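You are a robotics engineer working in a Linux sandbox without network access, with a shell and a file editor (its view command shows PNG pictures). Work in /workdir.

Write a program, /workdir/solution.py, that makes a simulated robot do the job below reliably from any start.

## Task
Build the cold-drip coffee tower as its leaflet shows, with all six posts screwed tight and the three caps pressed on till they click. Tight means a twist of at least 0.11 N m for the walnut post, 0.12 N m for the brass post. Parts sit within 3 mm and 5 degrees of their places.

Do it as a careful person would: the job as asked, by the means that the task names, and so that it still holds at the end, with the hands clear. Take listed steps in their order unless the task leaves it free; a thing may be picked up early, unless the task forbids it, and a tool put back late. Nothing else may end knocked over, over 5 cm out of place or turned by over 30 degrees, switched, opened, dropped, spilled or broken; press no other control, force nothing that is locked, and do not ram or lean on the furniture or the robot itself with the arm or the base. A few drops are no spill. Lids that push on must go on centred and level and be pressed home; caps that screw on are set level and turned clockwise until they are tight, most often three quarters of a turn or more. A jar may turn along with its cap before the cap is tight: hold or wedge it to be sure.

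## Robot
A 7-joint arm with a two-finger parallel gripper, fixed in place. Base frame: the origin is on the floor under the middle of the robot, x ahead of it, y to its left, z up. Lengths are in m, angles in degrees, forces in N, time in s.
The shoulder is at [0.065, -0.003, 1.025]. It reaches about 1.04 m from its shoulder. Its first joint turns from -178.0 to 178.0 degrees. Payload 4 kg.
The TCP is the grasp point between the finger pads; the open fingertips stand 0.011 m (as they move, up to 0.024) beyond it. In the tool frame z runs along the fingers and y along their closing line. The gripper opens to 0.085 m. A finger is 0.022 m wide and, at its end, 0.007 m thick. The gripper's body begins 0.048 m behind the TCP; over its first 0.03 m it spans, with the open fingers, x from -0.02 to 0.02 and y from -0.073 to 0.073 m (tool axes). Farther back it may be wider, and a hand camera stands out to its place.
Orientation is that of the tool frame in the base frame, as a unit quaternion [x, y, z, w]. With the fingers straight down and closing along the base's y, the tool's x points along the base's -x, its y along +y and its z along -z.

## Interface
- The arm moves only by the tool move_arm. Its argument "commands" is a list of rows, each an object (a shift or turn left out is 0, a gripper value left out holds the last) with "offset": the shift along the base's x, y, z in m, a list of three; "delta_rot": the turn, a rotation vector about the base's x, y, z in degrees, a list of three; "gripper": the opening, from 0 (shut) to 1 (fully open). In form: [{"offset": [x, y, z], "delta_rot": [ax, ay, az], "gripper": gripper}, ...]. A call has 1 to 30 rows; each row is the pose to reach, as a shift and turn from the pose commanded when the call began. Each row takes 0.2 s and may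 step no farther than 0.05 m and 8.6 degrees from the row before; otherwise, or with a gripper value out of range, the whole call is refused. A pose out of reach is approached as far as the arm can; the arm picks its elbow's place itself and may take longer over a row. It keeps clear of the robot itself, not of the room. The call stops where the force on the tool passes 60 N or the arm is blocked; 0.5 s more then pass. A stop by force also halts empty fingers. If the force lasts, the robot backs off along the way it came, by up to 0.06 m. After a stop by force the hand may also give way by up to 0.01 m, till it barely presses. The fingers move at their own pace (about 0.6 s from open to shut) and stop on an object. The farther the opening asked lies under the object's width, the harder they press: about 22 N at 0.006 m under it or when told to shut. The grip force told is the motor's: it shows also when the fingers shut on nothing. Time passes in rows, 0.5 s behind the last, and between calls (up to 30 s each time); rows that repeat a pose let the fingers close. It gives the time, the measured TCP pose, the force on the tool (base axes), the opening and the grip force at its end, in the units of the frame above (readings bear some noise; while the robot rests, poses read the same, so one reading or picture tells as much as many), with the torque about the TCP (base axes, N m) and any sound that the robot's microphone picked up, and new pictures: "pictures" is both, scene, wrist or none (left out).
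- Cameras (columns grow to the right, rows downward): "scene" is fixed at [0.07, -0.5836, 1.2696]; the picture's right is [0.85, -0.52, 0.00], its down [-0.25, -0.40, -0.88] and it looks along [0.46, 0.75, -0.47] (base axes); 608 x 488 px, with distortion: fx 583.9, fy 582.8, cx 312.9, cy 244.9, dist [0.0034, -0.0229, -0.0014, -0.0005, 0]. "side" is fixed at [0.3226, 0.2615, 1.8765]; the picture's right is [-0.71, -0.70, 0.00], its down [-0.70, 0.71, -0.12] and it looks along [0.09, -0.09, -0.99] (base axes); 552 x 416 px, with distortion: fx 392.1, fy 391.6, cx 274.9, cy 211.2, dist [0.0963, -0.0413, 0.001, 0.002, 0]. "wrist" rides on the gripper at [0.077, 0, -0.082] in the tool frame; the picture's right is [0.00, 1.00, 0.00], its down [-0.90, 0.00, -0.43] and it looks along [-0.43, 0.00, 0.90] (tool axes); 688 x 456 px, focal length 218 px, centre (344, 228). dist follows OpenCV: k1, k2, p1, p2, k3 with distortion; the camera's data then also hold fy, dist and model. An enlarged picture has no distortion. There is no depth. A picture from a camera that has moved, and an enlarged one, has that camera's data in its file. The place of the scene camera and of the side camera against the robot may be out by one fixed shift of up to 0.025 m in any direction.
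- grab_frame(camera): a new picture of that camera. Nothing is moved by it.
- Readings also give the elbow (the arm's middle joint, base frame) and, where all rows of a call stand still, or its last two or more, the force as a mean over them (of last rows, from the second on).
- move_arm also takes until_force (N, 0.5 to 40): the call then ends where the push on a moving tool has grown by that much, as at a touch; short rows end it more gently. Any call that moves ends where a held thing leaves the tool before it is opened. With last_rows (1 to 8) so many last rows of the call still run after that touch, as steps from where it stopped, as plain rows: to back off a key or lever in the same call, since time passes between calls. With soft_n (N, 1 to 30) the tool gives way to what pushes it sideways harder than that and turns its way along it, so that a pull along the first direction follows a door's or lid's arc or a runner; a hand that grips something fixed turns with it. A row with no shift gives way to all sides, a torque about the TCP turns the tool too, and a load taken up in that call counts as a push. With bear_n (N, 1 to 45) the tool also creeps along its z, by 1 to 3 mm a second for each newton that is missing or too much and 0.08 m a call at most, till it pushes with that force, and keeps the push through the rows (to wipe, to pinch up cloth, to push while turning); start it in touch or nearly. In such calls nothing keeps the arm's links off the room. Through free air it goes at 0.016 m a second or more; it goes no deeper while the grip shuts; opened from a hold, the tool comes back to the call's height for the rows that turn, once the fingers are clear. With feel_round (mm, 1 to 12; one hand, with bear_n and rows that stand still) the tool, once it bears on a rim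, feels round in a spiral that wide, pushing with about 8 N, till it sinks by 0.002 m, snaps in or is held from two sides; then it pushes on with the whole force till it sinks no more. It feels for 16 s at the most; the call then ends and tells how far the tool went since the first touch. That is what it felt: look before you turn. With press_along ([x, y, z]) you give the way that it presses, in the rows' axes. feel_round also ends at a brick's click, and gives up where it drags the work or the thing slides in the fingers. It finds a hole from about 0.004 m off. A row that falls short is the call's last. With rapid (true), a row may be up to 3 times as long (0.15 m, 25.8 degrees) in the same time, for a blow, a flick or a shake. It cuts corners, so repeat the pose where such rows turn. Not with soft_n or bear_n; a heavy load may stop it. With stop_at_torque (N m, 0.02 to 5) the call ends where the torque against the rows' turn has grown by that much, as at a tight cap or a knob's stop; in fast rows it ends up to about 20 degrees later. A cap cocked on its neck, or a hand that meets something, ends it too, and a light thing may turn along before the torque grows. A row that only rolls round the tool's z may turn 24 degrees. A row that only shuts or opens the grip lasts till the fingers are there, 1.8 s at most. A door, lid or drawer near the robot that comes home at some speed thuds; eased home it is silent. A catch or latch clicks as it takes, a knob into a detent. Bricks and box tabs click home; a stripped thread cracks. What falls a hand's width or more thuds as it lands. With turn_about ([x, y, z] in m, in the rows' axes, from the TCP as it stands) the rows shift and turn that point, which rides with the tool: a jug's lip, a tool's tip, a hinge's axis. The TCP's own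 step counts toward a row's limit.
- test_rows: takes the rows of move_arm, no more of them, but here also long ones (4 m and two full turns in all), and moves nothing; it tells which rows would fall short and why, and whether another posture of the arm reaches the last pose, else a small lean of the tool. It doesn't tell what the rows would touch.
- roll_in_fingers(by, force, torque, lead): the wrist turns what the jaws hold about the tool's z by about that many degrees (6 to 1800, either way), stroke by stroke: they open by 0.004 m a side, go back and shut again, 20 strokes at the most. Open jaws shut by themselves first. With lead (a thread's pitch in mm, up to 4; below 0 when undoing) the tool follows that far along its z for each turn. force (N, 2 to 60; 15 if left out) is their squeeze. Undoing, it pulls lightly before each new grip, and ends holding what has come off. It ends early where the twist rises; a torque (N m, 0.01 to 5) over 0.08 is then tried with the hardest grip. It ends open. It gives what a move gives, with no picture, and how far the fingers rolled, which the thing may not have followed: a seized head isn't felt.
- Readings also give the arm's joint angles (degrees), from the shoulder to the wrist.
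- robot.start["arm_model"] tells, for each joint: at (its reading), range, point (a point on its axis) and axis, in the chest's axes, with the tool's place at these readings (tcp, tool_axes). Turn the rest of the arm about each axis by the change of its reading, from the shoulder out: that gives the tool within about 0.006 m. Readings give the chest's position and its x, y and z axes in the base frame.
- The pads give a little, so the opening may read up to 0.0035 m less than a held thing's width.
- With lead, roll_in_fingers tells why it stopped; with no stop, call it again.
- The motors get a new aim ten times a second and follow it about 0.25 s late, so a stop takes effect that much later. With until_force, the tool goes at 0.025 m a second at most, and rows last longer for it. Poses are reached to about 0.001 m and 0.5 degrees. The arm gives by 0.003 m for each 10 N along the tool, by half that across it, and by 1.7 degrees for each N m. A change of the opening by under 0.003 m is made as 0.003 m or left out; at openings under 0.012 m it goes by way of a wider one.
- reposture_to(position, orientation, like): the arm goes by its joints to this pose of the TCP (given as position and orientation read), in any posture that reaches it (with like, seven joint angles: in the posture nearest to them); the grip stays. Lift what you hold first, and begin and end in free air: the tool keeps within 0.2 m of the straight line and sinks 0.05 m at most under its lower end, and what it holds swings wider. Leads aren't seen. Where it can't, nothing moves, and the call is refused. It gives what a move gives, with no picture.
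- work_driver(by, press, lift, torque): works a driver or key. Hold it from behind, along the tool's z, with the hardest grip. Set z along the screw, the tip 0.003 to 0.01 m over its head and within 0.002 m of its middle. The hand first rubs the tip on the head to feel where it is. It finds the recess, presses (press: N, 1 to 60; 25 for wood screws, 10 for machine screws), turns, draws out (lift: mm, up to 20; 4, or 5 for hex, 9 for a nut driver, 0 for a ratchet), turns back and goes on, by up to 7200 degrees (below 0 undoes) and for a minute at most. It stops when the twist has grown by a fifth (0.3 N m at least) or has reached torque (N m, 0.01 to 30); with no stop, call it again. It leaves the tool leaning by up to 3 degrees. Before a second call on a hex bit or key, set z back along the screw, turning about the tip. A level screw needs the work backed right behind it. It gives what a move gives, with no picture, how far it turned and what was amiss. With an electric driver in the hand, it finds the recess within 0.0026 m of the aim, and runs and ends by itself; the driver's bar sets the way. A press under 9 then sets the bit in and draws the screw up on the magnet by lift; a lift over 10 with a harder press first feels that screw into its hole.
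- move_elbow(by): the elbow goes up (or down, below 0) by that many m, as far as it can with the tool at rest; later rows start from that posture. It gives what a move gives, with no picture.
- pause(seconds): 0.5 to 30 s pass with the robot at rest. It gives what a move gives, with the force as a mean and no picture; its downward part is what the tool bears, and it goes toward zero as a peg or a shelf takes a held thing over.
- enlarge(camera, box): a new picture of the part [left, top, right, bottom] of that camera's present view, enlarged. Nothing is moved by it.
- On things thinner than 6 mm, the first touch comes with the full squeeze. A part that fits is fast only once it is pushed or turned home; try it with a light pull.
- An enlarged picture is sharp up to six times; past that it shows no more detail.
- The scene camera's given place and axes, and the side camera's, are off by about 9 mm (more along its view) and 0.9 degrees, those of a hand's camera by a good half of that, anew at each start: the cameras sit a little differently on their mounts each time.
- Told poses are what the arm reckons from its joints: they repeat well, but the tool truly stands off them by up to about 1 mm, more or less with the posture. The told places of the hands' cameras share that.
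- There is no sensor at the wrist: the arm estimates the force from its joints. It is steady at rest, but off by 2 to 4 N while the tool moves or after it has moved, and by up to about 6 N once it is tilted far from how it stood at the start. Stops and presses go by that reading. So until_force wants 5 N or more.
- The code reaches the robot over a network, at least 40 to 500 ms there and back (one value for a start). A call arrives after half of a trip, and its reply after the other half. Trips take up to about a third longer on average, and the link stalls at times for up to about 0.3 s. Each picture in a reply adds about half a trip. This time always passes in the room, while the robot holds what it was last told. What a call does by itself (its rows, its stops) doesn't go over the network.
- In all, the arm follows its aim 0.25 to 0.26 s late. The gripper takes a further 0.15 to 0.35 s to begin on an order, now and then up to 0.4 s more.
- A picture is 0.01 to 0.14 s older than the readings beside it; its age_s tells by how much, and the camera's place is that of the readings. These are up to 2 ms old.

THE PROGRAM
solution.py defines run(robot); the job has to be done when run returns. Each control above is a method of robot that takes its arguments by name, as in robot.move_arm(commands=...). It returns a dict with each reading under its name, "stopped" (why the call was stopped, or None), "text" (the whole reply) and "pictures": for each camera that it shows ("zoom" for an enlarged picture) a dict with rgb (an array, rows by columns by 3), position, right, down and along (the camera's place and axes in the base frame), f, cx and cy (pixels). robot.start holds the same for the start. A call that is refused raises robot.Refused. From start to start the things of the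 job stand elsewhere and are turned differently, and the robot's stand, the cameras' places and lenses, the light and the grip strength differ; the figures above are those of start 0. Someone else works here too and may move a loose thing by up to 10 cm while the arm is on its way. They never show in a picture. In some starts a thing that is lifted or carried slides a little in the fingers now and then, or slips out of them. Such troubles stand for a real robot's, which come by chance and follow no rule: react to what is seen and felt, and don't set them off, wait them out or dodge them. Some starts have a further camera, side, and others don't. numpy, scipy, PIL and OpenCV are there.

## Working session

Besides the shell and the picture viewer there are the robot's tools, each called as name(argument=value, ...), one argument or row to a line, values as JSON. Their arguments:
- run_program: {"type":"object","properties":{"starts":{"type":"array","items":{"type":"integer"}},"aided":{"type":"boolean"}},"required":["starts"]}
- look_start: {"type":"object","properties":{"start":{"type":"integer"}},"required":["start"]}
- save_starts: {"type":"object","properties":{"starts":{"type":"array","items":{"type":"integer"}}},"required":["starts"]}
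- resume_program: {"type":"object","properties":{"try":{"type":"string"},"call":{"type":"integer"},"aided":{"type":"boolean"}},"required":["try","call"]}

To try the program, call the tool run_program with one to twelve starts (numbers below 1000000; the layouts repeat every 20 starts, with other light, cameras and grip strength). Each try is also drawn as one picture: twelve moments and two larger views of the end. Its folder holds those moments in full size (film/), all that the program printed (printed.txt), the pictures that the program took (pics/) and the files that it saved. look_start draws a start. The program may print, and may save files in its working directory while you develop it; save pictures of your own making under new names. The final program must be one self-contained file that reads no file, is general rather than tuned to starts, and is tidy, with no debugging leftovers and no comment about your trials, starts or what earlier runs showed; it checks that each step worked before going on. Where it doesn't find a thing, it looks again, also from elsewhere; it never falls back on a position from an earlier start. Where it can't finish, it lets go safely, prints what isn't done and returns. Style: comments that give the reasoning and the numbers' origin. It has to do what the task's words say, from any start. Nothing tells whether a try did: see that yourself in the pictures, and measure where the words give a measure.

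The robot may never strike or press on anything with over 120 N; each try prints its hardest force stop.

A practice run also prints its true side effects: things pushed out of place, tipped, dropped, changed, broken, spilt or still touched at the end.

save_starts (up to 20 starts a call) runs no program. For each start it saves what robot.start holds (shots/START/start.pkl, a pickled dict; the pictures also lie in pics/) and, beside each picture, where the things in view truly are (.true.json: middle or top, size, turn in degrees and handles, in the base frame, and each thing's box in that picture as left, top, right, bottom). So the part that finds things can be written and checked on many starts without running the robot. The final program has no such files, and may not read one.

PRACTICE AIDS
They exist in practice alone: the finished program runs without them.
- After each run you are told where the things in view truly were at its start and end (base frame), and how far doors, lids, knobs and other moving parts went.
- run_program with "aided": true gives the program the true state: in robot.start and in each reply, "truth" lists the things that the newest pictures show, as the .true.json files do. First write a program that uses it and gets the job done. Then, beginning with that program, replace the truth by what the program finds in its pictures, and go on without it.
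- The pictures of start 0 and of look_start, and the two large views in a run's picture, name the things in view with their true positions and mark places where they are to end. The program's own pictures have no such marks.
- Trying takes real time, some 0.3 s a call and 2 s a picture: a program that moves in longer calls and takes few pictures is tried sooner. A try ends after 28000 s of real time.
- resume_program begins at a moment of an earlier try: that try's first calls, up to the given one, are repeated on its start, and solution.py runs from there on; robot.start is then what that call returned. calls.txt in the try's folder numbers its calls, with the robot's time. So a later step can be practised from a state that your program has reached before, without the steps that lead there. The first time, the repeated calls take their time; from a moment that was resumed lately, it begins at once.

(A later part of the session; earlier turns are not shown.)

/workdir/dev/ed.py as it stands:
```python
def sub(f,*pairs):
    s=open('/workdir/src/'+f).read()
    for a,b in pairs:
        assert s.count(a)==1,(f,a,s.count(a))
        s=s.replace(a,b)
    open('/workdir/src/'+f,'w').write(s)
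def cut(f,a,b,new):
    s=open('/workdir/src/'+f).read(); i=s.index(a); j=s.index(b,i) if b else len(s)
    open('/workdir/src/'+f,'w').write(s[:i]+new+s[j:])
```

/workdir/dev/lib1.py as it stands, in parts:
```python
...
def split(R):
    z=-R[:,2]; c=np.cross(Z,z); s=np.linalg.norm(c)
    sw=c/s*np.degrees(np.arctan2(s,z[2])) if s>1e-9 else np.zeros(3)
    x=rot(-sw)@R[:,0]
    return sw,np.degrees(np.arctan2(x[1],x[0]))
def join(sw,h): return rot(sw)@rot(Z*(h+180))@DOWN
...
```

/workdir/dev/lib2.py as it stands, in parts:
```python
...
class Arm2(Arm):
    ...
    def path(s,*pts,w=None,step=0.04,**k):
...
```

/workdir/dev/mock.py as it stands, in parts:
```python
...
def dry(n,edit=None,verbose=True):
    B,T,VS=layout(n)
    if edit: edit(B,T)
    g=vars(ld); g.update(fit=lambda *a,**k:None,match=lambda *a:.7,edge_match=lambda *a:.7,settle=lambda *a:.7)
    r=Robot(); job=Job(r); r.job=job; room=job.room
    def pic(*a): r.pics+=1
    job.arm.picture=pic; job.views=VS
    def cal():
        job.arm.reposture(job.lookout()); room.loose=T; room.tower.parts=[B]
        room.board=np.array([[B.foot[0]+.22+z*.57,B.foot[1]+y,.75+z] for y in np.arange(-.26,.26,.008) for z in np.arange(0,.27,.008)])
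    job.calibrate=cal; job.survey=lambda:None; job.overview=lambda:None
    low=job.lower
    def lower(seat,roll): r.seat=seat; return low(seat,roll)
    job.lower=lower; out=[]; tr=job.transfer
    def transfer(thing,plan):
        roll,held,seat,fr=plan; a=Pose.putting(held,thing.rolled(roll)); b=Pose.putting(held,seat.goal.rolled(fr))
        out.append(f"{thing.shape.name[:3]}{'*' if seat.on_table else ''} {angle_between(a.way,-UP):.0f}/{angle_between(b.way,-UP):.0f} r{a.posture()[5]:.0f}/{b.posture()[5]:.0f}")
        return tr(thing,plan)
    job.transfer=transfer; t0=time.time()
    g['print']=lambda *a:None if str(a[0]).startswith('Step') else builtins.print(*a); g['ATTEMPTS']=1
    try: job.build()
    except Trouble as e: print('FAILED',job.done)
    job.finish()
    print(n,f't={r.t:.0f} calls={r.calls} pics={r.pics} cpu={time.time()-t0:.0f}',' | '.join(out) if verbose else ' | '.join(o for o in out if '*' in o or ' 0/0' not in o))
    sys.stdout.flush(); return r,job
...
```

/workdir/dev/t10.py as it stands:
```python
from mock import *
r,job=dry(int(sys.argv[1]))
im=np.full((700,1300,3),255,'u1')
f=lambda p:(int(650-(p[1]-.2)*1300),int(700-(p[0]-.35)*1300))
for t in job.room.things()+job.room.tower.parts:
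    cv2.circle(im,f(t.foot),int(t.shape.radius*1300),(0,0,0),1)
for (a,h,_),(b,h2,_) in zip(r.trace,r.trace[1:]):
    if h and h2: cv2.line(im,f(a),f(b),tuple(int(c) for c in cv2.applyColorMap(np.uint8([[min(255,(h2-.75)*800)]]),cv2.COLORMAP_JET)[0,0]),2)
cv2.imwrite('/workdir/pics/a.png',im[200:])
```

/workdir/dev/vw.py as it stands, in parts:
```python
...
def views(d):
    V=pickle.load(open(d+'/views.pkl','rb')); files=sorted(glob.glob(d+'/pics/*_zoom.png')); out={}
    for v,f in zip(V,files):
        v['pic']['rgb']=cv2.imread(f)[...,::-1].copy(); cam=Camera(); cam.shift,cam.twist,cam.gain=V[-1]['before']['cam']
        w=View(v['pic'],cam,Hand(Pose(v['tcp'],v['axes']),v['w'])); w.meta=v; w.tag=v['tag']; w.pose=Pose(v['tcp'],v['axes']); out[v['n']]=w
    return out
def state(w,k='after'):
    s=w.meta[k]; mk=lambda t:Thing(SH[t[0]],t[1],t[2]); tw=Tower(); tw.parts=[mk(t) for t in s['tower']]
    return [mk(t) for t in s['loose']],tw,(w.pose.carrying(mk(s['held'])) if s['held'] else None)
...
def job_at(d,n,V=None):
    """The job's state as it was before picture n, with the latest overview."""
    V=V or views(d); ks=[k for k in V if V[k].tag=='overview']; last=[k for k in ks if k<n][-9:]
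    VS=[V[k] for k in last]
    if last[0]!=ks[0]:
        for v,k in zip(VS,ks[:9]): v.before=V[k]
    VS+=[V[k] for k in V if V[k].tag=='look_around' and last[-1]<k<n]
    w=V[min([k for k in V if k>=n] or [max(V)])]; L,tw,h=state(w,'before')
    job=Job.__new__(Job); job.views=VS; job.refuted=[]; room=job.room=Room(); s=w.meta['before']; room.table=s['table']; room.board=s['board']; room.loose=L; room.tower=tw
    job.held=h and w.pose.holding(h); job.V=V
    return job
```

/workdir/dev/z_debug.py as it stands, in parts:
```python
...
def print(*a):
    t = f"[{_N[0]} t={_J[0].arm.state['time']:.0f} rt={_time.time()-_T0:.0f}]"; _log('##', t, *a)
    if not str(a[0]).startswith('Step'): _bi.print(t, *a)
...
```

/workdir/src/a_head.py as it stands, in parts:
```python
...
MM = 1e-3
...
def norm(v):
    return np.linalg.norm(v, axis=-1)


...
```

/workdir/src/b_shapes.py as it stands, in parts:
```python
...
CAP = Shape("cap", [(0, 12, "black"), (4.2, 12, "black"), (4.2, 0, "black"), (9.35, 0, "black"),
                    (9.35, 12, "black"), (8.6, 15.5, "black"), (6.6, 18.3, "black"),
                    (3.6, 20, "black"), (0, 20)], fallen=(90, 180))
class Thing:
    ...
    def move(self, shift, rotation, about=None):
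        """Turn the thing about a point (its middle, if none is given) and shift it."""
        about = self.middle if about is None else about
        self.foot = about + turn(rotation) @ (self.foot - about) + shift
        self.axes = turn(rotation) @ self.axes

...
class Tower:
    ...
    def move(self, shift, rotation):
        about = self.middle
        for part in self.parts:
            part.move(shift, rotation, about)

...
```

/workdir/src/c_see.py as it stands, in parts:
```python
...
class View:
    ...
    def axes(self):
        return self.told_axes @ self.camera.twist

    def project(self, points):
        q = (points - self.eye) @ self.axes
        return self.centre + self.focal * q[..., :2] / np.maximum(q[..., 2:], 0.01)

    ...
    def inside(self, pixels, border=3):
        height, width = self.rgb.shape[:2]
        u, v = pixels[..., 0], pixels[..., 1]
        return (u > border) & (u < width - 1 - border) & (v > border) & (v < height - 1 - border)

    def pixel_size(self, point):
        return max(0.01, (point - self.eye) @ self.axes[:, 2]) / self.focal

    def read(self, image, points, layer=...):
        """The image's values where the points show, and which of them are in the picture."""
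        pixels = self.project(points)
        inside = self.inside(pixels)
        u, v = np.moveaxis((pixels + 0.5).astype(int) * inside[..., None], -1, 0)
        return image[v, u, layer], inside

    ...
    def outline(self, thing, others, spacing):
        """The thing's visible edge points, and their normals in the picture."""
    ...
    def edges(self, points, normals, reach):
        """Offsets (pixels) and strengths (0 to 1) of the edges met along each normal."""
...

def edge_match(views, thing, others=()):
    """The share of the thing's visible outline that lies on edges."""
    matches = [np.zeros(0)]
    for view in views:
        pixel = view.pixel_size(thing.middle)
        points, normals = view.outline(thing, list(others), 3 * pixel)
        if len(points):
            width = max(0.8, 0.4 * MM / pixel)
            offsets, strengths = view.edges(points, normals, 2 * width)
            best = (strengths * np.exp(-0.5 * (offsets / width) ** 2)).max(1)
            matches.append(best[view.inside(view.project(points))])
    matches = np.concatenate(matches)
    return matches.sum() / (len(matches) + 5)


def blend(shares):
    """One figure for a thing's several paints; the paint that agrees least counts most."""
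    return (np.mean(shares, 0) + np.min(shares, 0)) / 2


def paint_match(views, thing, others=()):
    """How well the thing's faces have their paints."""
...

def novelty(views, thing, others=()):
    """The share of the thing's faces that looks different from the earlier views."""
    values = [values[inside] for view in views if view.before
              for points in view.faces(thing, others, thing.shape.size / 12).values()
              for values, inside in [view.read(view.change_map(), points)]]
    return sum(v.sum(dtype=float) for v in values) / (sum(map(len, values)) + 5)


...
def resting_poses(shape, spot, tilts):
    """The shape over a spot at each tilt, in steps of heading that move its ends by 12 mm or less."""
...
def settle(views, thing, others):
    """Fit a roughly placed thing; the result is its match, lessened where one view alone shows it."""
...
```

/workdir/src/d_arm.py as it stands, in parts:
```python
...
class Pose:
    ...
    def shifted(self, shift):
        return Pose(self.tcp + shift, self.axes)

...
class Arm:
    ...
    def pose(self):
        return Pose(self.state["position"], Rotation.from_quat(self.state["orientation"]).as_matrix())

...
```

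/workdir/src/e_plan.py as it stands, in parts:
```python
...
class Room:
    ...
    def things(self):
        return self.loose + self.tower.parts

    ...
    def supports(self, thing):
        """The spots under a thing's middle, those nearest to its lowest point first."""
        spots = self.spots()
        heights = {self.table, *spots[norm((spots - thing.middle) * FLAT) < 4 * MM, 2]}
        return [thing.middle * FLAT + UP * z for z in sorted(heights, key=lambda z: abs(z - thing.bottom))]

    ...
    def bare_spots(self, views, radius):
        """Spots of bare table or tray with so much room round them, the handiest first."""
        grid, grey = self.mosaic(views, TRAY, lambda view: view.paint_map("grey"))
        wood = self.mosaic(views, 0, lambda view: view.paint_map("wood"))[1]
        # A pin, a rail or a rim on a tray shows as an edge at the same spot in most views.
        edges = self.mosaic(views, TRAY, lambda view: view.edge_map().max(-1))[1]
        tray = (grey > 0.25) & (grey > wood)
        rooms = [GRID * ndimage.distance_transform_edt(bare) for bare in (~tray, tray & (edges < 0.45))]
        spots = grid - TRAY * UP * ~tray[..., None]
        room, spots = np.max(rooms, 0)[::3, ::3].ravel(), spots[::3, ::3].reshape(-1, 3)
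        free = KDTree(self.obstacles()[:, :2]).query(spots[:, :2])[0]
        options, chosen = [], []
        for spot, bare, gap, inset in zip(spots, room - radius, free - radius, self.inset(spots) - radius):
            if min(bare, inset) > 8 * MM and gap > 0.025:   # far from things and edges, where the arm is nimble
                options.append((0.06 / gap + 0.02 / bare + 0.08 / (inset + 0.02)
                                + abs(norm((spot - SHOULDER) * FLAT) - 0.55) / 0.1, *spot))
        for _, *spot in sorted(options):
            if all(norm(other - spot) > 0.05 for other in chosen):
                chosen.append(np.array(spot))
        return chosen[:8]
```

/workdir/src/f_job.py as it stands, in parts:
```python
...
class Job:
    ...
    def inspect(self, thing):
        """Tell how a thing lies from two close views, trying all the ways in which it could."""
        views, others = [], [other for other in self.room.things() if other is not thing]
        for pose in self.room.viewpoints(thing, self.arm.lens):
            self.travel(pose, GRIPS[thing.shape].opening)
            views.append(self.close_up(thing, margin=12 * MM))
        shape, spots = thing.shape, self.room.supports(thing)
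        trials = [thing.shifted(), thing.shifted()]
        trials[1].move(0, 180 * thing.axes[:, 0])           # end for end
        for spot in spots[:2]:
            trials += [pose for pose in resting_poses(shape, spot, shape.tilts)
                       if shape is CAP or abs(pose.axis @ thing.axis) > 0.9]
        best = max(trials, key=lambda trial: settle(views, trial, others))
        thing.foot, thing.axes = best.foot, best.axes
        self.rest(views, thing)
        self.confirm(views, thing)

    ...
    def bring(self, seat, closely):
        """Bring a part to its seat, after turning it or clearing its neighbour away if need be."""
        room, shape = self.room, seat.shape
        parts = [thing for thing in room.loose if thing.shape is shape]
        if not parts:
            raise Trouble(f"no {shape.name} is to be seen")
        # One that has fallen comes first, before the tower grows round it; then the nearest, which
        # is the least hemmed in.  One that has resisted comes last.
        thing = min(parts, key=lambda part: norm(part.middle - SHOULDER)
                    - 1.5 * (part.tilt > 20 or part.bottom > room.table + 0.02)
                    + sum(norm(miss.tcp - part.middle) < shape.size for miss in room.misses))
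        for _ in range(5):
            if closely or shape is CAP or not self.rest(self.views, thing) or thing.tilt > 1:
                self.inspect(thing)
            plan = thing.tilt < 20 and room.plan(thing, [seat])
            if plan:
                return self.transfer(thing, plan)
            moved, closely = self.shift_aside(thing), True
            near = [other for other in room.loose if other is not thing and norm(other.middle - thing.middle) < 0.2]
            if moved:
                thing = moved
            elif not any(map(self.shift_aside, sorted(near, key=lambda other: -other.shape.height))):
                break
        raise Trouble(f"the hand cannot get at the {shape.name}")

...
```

View /workdir/pics/b.png

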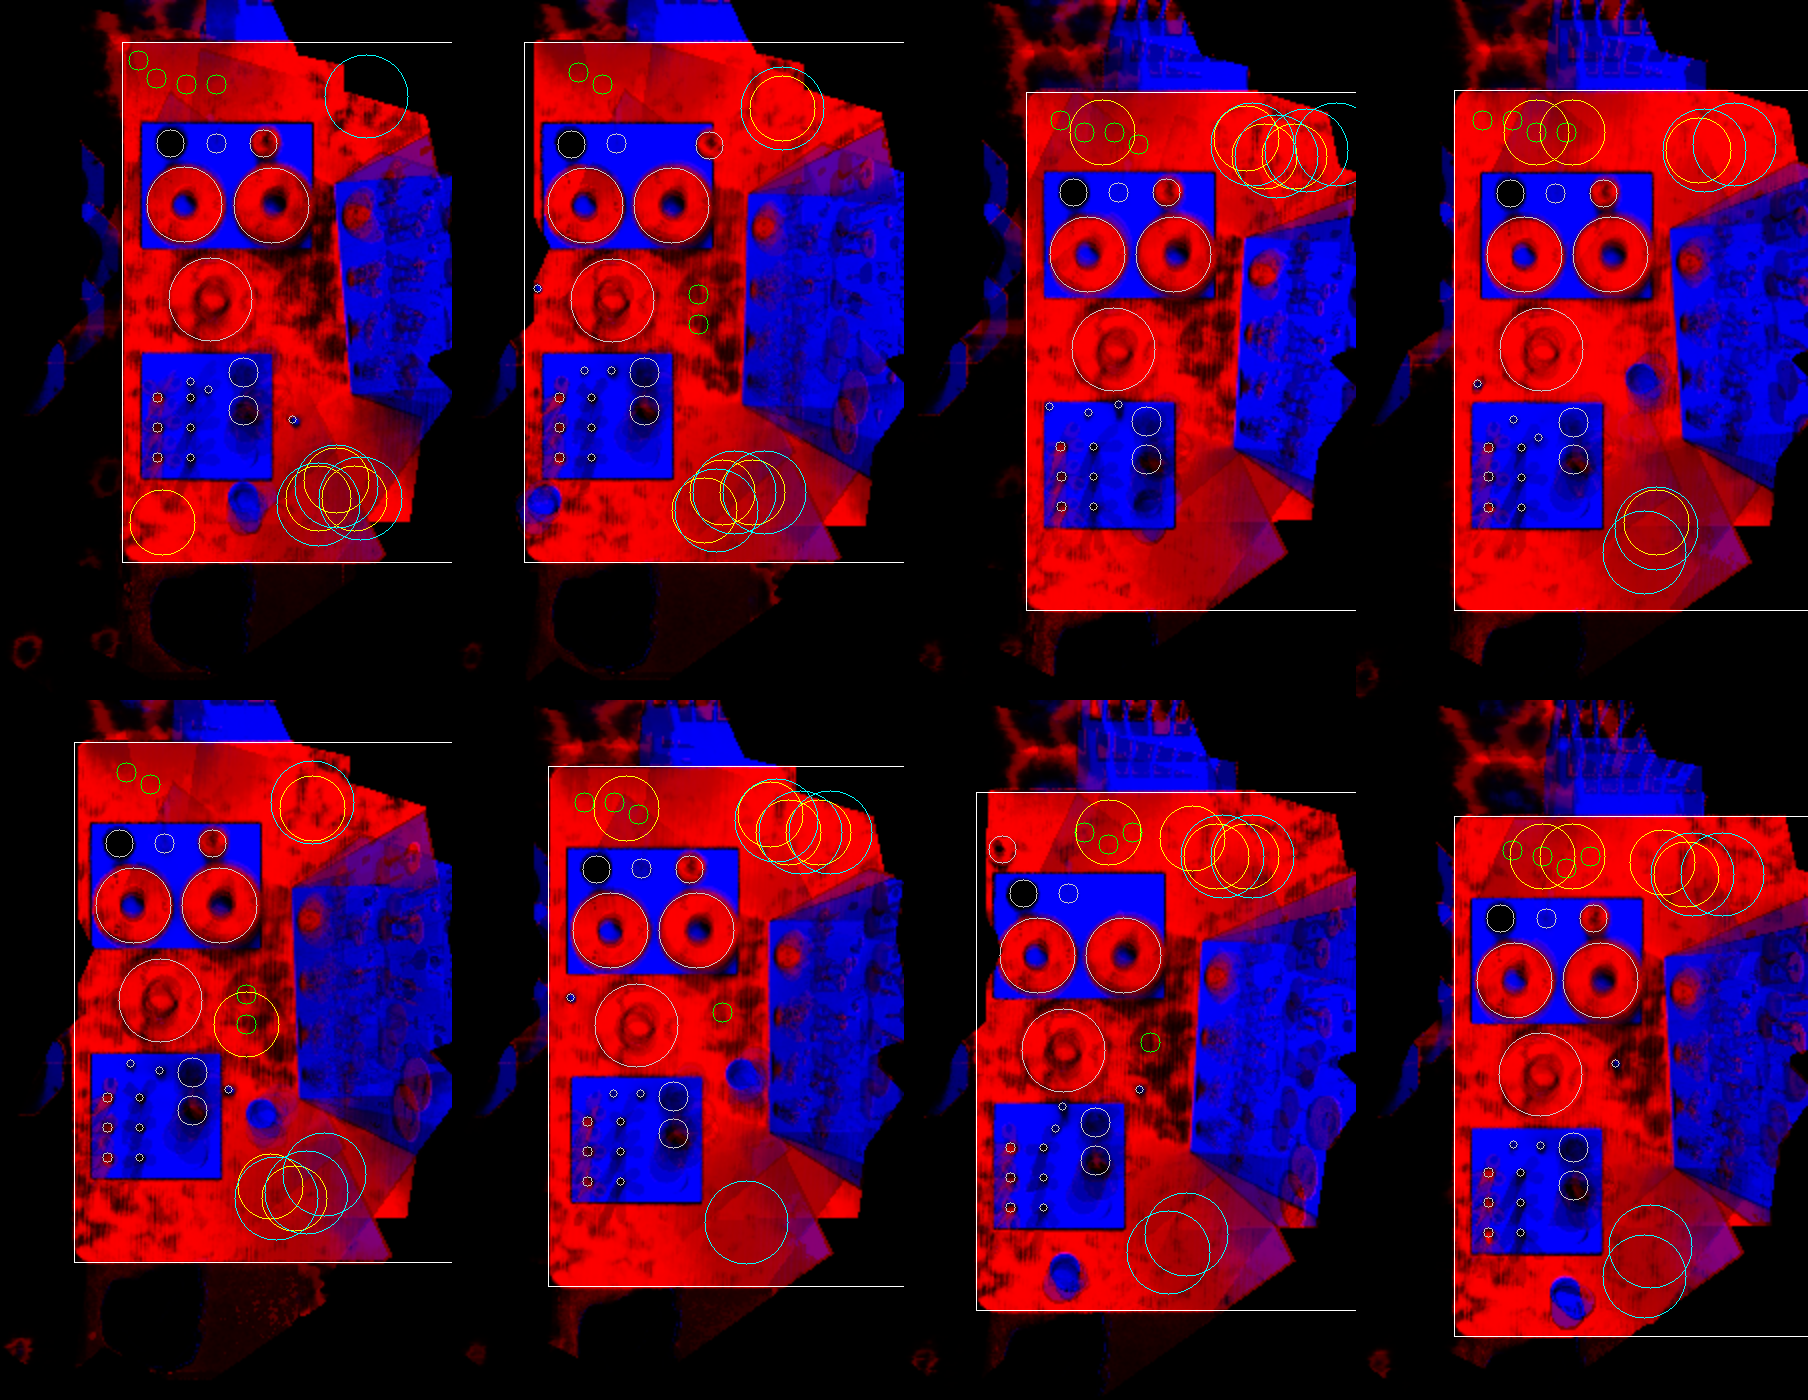

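```bash
cd /workdir; export OMP_NUM_THREADS=1 OPENBLAS_NUM_THREADS=1; python - <<'EOF'
import sys; sys.path.insert(0,'dev')
from ed import *
sub('e_plan.py',("for bare in (~tray, tray & (edges < 0.45))]","for bare in (~tray & (edges > 0), tray & (edges < 0.45))]"))
cut('c_see.py','def edge_match(views','def blend(','''def edge_hits(views, thing, others):
    """How well each point of the thing's visible outline lies on an edge, from 0 to 1."""
    hits = [np.zeros(0)]
    for view in views:
        pixel = view.pixel_size(thing.middle)
        points, normals = view.outline(thing, list(others), 3 * pixel)
        if len(points):
            width = max(0.8, 0.4 * MM / pixel)
            offsets, strengths = view.edges(points, normals, 2 * width)
            best = (strengths * np.exp(-0.5 * (offsets / width) ** 2)).max(1)
            hits.append(best[view.inside(view.project(points))])
    return np.concatenate(hits)


def edge_match(views, thing, others=()):
    """The share of the thing's visible outline that lies on edges."""
    hits = edge_hits(views, thing, others)
    return hits.sum() / (len(hits) + 5)


''')
sub('c_see.py',('''def novelty(''','''def evidence(views, thing, others):
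    """How much of the pictures a thing explains beyond chance.  This tells a cup's open end from
    its closed one, whose plainer outline would match just as well."""
    return (edge_hits(views, thing, others) - 0.25).sum() * np.sqrt(paint_match(views, thing, others))


def novelty('''))
EOF
grep -l inspect runs/01*/dbg.txt; cd dev; cat > t13.py <<'EOF'
from vw import *
for d in sorted(glob.glob('/workdir/runs/01*')):
    if not os.path.exists(d+'/views.pkl'): continue
    V=views(d); ks=[k for k in V if V[k].tag=='inspect']; i=0
    txt=open(d+'/dbg.txt').read().split('\n')
    while i<len(ks)-1:
        a,b=ks[i],ks[i+1]; i+=2
        L,tw,h=state(V[b],'before'); j=job_at(d,b,V); room=j.room
        vs=[V[a],V[b]]
        thing=min(room.loose,key=lambda t:sum(norm(v.project(t.middle)-[344,228]) for v in vs))
        others=[o for o in room.things() if o is not thing]
        shape, spots = thing.shape, room.supports(thing)
        trials = [thing.shifted(), thing.shifted()]
        trials[1].move(0, 180 * thing.axes[:, 0])
        for spot in spots[:2]:
            trials += [pose for pose in resting_poses(shape, spot, shape.tilts) if shape is CAP or abs(pose.axis @ thing.axis) > 0.9]
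        R=[(settle(vs,t,others),evidence(vs,t,others),t.tilt) for t in trials]
        cls={}
        for m,e,t in R:
            k=int(round(t/90)); cls[k]=max(cls.get(k,(-1e9,)),(e,m,t))
        print(d[-11:],b,shape.name,f'{thing.tilt:.0f}',' | '.join(f't{t:.0f} e{e:.0f} m{m:.2f}' for e,m,t in sorted(cls.values(),reverse=True)),flush=True)
EOF
time python t13.py
```

```text
010_start40 71 beaker lid 2 t0 e628 m0.80 | t180 e327 m0.43
010_start40 120 walnut post 0 t0 e269 m0.40 | t180 e114 m0.26
010_start41 66 beaker lid 1 t0 e745 m0.87 | t179 e359 m0.44
010_start41 115 walnut post 0 t0 e233 m0.36 | t180 e108 m0.25
010_start48 33 beaker 10 t11 e604 m0.39 | t168 e352 m0.36
010_start48 63 beaker 11 t11 e634 m0.60 | t169 e353 m0.51
010_start48 126 walnut post 0 t0 e240 m0.42 | t176 e99 m0.28
010_start48 150 walnut post 0 t0 e253 m0.44 | t175 e106 m0.28
010_start50 70 beaker 2 t0 e633 m0.58 | t180 e284 m0.43
010_start50 87 cap 2 t2 e175 m0.64 | t179 e154 m0.45 | t87 e46 m0.29
010_start50 148 walnut post 0 t0 e252 m0.45 | t174 e108 m0.28
011_start60 87 walnut post 0 t0 e264 m0.43 | t180 e84 m0.25
011_start60 130 walnut post 86 t93 e-60 m0.04
011_start60 155 walnut post 88 t87 e-53 m0.05
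011_start60 239 walnut post 86 t89 e-23 m0.08
011_start63 165 drip screen 0 t1 e549 m0.69 | t178 e-49 m0.12
011_start63 256 cap 1 t2 e188 m0.66 | t176 e158 m0.45 | t91 e154 m0.50
011_start66 55 beaker 1 t0 e834 m0.67 | t180 e582 m0.68
011_start66 73 beaker 90 t90 e552 m0.61
011_start66 92 beaker 0 t0 e848 m0.68 | t180 e528 m0.63
011_start66 320 cap 1 t180 e190 m0.63 | t0 e132 m0.70 | t80 e35 m0.30
011_start66 369 cap 1 t180 e243 m0.57 | t7 e77 m0.39 | t81 e75 m0.35
011_start66 388 cap 90 t91 e252 m0.68 | t15 e110 m0.47 | t169 e36 m0.27
011_start66 407 cap 0 t0 e198 m0.69 | t179 e166 m0.47 | t91 e64 m0.33
011_start72 239 cap 1 t1 e154 m0.78 | t180 e136 m0.52 | t90 e53 m0.37
012_start64 77 beaker lid 94 t80 e-33 m0.16
012_start64 102 beaker lid 51 t51 e485 m0.66 | t144 e43 m0.25
012_start67 152 shelf 0 t0 e338 m0.48 | t180 e297 m0.48
012_start67 200 filter cup 1 t0 e403 m0.42 | t170 e47 m0.24
012_start67 246 drip screen 0 t0 e568 m0.70 | t180 e-59 m0.10
012_start67 294 brass post 0 t0 e195 m0.38 | t180 e87 m0.30
012_start69 76 beaker lid 5 t0 e647 m0.76 | t173 e177 m0.33
012_start69 124 walnut post 66 t65 e197 m0.41
012_start69 141 walnut post 0 t0 e155 m0.32 | t180 e36 m0.21
012_start69 193 walnut post 0 t0 e291 m0.46 | t180 e113 m0.31
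012_start69 245 walnut post 145 t137 e-59 m0.16 | t35 e-62 m0.04
real	1m41.798s
user	1m40.293s
sys	0m1.445s
```

```bash
cd /workdir; export OMP_NUM_THREADS=1 OPENBLAS_NUM_THREADS=1; python - <<'EOF'
import sys; sys.path.insert(0,'dev')
from ed import *
cut('c_see.py','def evidence(','def novelty(','')
sub('f_job.py',('''        best = max(trials, key=lambda trial: settle(views, trial, others))
''','''        # A cup's closed end has a plainer outline that also matches its open end, so it counts too
        # how many edges a trial explains beyond the quarter that it would hit by chance.
        best = max(trials, key=lambda trial: settle(views, trial, others)
                   * max(1, (edge_hits(views, trial, others) - 0.25).sum()))
'''),
("if closely or shape is CAP or not","if closely or 180 in shape.tilts or not"))
EOF
sed -i 's/job.calibrate=cal;/room.edges=(B.foot[0]-.175,B.foot[1]-.52,B.foot[1]+.52); job.calibrate=cal;/; s/settle=lambda \*a:.7)/settle=lambda *a:.7,edge_hits=lambda *a:np.ones(3))/' dev/mock.py
sed -i 's/    job.held=h and/    room.find_edges([V[k] for k in ks[:9]]); job.held=h and/' dev/vw.py
dev/mk.sh d; cd dev; (time python t10.py 3) 2>&1 | tail -8
```

```text
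1853 solution.py
3 t=540 calls=218 pics=82 cpu=125 bea 18/18 r-26/9 | bea 0/0 r-43/5 | wal 0/0 r-4/3 | wal 0/0 r0/56 | wal 0/0 r4/-14 | she 0/0 r36/53 | fil 6/6 r-33/5 | dri 0/0 r4/5 | bra 0/0 r-8/3 | bra 0/0 r-4/-4 | bra 6/6 r-0/1 | she 0/0 r-33/-15 | cap 6/6 r7/3 | cap 6/6 r-66/-4 | cap 24/24 r-61/-52 | jar 12/12 r5/-12 | jar 0/0 r5/5

real	2m8.241s
user	2m6.435s
sys	0m1.401s
```

View /workdir/pics/a.png

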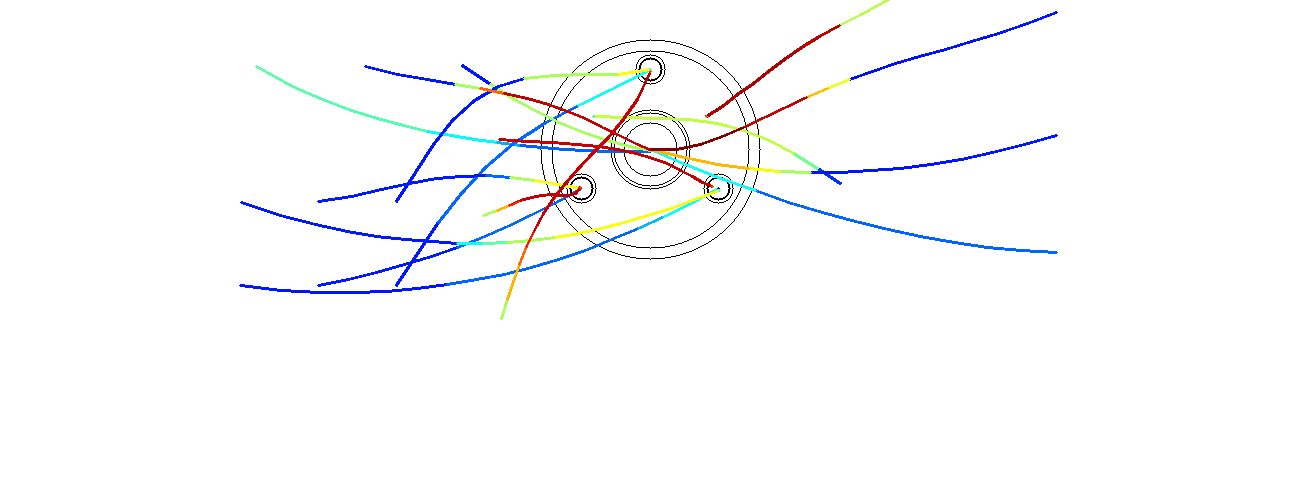

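run_program(
  starts=[70,73,75,79],
)

```text
start 70: the program ran to its end; ended at 1592 s after 372 calls; force stops 0; side effects: none; picture: runs/013_start70/film.png
truly, at the start (base frame, m): tower base middle [0.62, 0.1, 0.767], turned -90.0 degrees; ring shelf middle [0.568, -0.09, 0.771], turned -90.0 degrees; ring shelf middle [0.74, -0.09, 0.771], turned -90.0 degrees; blue-banded beaker middle [0.838, 0.413, 0.785], turned -169.0 degrees; beaker lid middle [0.54, -0.213, 0.766], turned -90.0 degrees; steel filter cup middle [0.685, 0.245, 0.793], turned -90.0 degrees; drip screen middle [0.63, -0.213, 0.799], turned -90.0 degrees; amber water jar middle [0.685, 0.32, 0.805], turned -90.0 degrees; jar lid middle [0.725, -0.213, 0.774], turned -90.0 degrees; walnut post middle [0.515, 0.415, 0.823], turned -90.0 degrees; brass post middle [0.58, 0.415, 0.819], turned -90.0 degrees; post cap middle [0.74, 0.068, 0.76], turned 144.0 degrees; walnut post middle [0.515, 0.355, 0.823], turned -90.0 degrees; brass post middle [0.58, 0.355, 0.819], turned -90.0 degrees; post cap middle [0.565, 0.24, 0.768], turned 0.0 degrees; walnut post middle [0.515, 0.295, 0.823], turned -90.0 degrees
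truly, at the end (base frame, m): tower base middle [0.619, 0.101, 0.767], turned -89.0 degrees; ring shelf middle [0.619, 0.101, 0.885], turned -90.0 degrees; ring shelf middle [0.619, 0.101, 1.0], turned -89.0 degrees; blue-banded beaker middle [0.62, 0.101, 0.807], turned -138.0 degrees; beaker lid middle [0.62, 0.101, 0.843], turned -29.0 degrees; steel filter cup middle [0.619, 0.101, 0.899], turned -135.0 degrees; drip screen middle [0.618, 0.101, 0.91], turned -44.0 degrees; amber water jar middle [0.62, 0.101, 1.012], turned -120.0 degrees; jar lid middle [0.62, 0.1, 1.069], turned -60.0 degrees; walnut post middle [0.589, 0.048, 0.837], turned -97.0 degrees; brass post middle [0.589, 0.048, 0.951], turned -148.0 degrees; post cap middle [0.589, 0.048, 1.016], turned 131.0 degrees; walnut post middle [0.588, 0.153, 0.837], turned -159.0 degrees; brass post middle [0.588, 0.153, 0.951], turned -130.0 degrees; post cap middle [0.68, 0.101, 1.016], turned -60.0 degrees; walnut post middle [0.68, 0.101, 0.837], turned -130.0 degrees
[55 t=183 rt=317]   the cap is not where it was seen
[371 t=1587 rt=2469] The tower is built.

start 73: the program ran to its end; ended at 1865 s after 436 calls; force stops 0; side effects: none; picture: runs/013_start73/film.png
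truly, at the start (base frame, m): tower base middle [0.52, 0.25, 0.767], turned -90.0 degrees; ring shelf middle [0.468, 0.06, 0.771], turned -90.0 degrees; ring shelf middle [0.64, 0.06, 0.771], turned -90.0 degrees; blue-banded beaker middle [0.618, 0.661, 0.785], turned -57.0 degrees; beaker lid middle [0.44, -0.063, 0.766], turned -90.0 degrees; steel filter cup middle [0.585, 0.395, 0.793], turned -90.0 degrees; drip screen middle [0.53, -0.063, 0.799], turned -90.0 degrees; amber water jar middle [0.585, 0.47, 0.805], turned -90.0 degrees; jar lid middle [0.401, -0.152, 0.766], turned -114.0 degrees; walnut post middle [0.415, 0.565, 0.823], turned -90.0 degrees; brass post middle [0.48, 0.565, 0.819], turned -90.0 degrees; post cap middle [0.688, 0.258, 0.76], turned -9.0 degrees; walnut post middle [0.415, 0.505, 0.823], turned -90.0 degrees; brass post middle [0.48, 0.505, 0.819], turned -90.0 degrees; post cap middle [0.465, 0.39, 0.768], turned 0.0 degrees; walnut post middle [0.415, 0.445, 0.823], turned -90.0 degrees
truly, at the end (base frame, m): tower base middle [0.519, 0.25, 0.767], turned -90.0 degrees; ring shelf middle [0.519, 0.249, 0.885], turned 29.0 degrees; ring shelf middle [0.52, 0.249, 1.0], turned -90.0 degrees; blue-banded beaker middle [0.52, 0.25, 0.807], turned -147.0 degrees; beaker lid middle [0.52, 0.249, 0.843], turned -90.0 degrees; steel filter cup middle [0.519, 0.25, 0.899], turned -121.0 degrees; drip screen middle [0.519, 0.249, 0.91], turned -46.0 degrees; amber water jar middle [0.52, 0.249, 1.012], turned -105.0 degrees; jar lid middle [0.52, 0.249, 1.069], turned -54.0 degrees; walnut post middle [0.489, 0.197, 0.837], turned -83.0 degrees; brass post middle [0.489, 0.197, 0.951], turned -139.0 degrees; post cap middle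 [0.489, 0.197, 1.016], turned -6.0 degrees; walnut post middle [0.488, 0.302, 0.837], turned -37.0 degrees; brass post middle [0.488, 0.302, 0.951], turned -117.0 degrees; post cap middle [0.58, 0.25, 1.016], turned -44.0 degrees; walnut post middle [0.58, 0.25, 0.837], turned -113.0 degrees
[49 t=182 rt=299]   the beaker does not sit in its place
[364 t=1639 rt=2455]   the part slipped out of the fingers
[396 t=1742 rt=2607]   the part slipped out of the fingers
[435 t=1860 rt=2789] The tower is built.

start 75: the program ran to its end; ended at 860 s after 254 calls; force stops 0; side effects: drip carafe is still touched; picture: runs/013_start75/film.png
truly, at the start (base frame, m): tower base middle [0.62, 0.15, 0.767], turned -90.0 degrees; ring shelf middle [0.568, -0.04, 0.771], turned -90.0 degrees; ring shelf middle [0.74, -0.04, 0.771], turned -90.0 degrees; blue-banded beaker middle [0.824, 0.294, 0.785], turned 9.0 degrees; beaker lid middle [0.54, -0.163, 0.766], turned -90.0 degrees; steel filter cup middle [0.685, 0.295, 0.793], turned -90.0 degrees; drip screen middle [0.63, -0.163, 0.799], turned -90.0 degrees; amber water jar middle [0.685, 0.37, 0.805], turned -90.0 degrees; jar lid middle [0.725, -0.163, 0.774], turned -90.0 degrees; walnut post middle [0.515, 0.465, 0.823], turned -90.0 degrees; brass post middle [0.58, 0.465, 0.819], turned -90.0 degrees; post cap middle [0.761, 0.346, 0.76], turned -45.0 degrees; walnut post middle [0.515, 0.405, 0.823], turned -90.0 degrees; brass post middle [0.58, 0.405, 0.819], turned -90.0 degrees; post cap middle [0.565, 0.29, 0.768], turned 0.0 degrees; walnut post middle [0.515, 0.345, 0.823], turned -90.0 degrees
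truly, at the end (base frame, m): tower base middle [0.62, 0.15, 0.767], turned -90.0 degrees; ring shelf middle [0.568, -0.04, 0.771], turned -90.0 degrees; ring shelf middle [0.74, -0.04, 0.771], turned -90.0 degrees; blue-banded beaker middle [0.627, -0.293, 0.845], turned 148.0 degrees; beaker lid middle [0.54, -0.163, 0.766], turned -90.0 degrees; steel filter cup middle [0.685, 0.295, 0.793], turned -90.0 degrees; drip screen middle [0.63, -0.163, 0.799], turned -90.0 degrees; amber water jar middle [0.685, 0.37, 0.805], turned -90.0 degrees; jar lid middle [0.725, -0.163, 0.774], turned -90.0 degrees; walnut post middle [0.515, 0.465, 0.823], turned -90.0 degrees; brass post middle [0.58, 0.465, 0.819], turned -90.0 degrees; post cap middle [0.761, 0.346, 0.76], turned -45.0 degrees; walnut post middle [0.515, 0.405, 0.823], turned -90.0 degrees; brass post middle [0.58, 0.405, 0.819], turned -90.0 degrees; post cap middle [0.565, 0.29, 0.768], turned 0.0 degrees; walnut post middle [0.515, 0.345, 0.823], turned -90.0 degrees
[45 t=181 rt=1168]   the beaker is not where it was seen
[133 t=558 rt=2486]   the beaker is not where it was seen
[190 t=759 rt=3040]   the beaker does not go into its place
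[206 t=785 rt=3079]   the beaker does not go into its place
[222 t=810 rt=3116]   the beaker does not go into its place
[238 t=835 rt=3153]   the beaker does not go into its place
[238 t=835 rt=3153] Giving up, as 6 attempts have failed.  Not done: beaker, beaker lid, walnut post, walnut post, walnut post, shelf, filter cup, drip screen, brass post, brass post, brass post, shelf, cap, cap, cap, jar, jar lid
[254 t=860 rt=3190]   the beaker does not go into its place

start 79: the program ran to its end; ended at 1324 s after 291 calls; force stops 0; side effects: none; picture: runs/013_start79/film.png
truly, at the start (base frame, m): tower base middle [0.57, 0.1, 0.767], turned -90.0 degrees; ring shelf middle [0.518, -0.09, 0.771], turned -90.0 degrees; ring shelf middle [0.69, -0.09, 0.771], turned -90.0 degrees; blue-banded beaker middle [0.722, 0.37, 0.788], turned 155.0 degrees; beaker lid middle [0.49, -0.213, 0.766], turned -90.0 degrees; steel filter cup middle [0.635, 0.245, 0.793], turned -90.0 degrees; drip screen middle [0.58, -0.213, 0.799], turned -90.0 degrees; amber water jar middle [0.635, 0.32, 0.805], turned -90.0 degrees; jar lid middle [0.675, -0.213, 0.774], turned -90.0 degrees; walnut post middle [0.465, 0.415, 0.823], turned -90.0 degrees; brass post middle [0.53, 0.415, 0.819], turned -90.0 degrees; post cap middle [0.75, 0.164, 0.76], turned 162.0 degrees; walnut post middle [0.465, 0.355, 0.823], turned -90.0 degrees; brass post middle [0.53, 0.355, 0.819], turned -90.0 degrees; post cap middle [0.515, 0.24, 0.768], turned 0.0 degrees; walnut post middle [0.465, 0.295, 0.823], turned -90.0 degrees
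truly, at the end (base frame, m): tower base middle [0.57, 0.1, 0.767], turned -90.0 degrees; ring shelf middle [0.518, -0.09, 0.771], turned -90.0 degrees; ring shelf middle [0.69, -0.09, 0.771], turned -90.0 degrees; blue-banded beaker middle [0.497, -0.343, 0.779], turned -17.0 degrees; beaker lid middle [0.49, -0.213, 0.766], turned -90.0 degrees; steel filter cup middle [0.635, 0.245, 0.793], turned -90.0 degrees; drip screen middle [0.58, -0.213, 0.799], turned -90.0 degrees; amber water jar middle [0.635, 0.32, 0.805], turned -90.0 degrees; jar lid middle [0.675, -0.213, 0.774], turned -90.0 degrees; walnut post middle [0.465, 0.415, 0.823], turned -90.0 degrees; brass post middle [0.53, 0.415, 0.819], turned -90.0 degrees; post cap middle [0.75, 0.164, 0.76], turned 162.0 degrees; walnut post middle [0.465, 0.355, 0.823], turned -90.0 degrees; brass post middle [0.53, 0.355, 0.819], turned -90.0 degrees; post cap middle [0.515, 0.24, 0.768], turned 0.0 degrees; walnut post middle [0.465, 0.295, 0.823], turned -90.0 degrees
[134 t=612 rt=2324]   the hand cannot get at the beaker
[165 t=753 rt=3638]   the beaker is not where it was seen
[199 t=900 rt=5042]   the beaker is not where it was seen
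[230 t=1044 rt=6591]   the beaker is not where it was seen
[264 t=1192 rt=8292]   the beaker is not where it was seen
[290 t=1288 rt=10159]   no beaker is to be seen
[290 t=1288 rt=10159] Giving up, as 6 attempts have failed.  Not done: beaker, beaker lid, walnut post, walnut post, walnut post, shelf, filter cup, drip screen, brass post, brass post, brass post, shelf, cap, cap, cap, jar, jar lid
```

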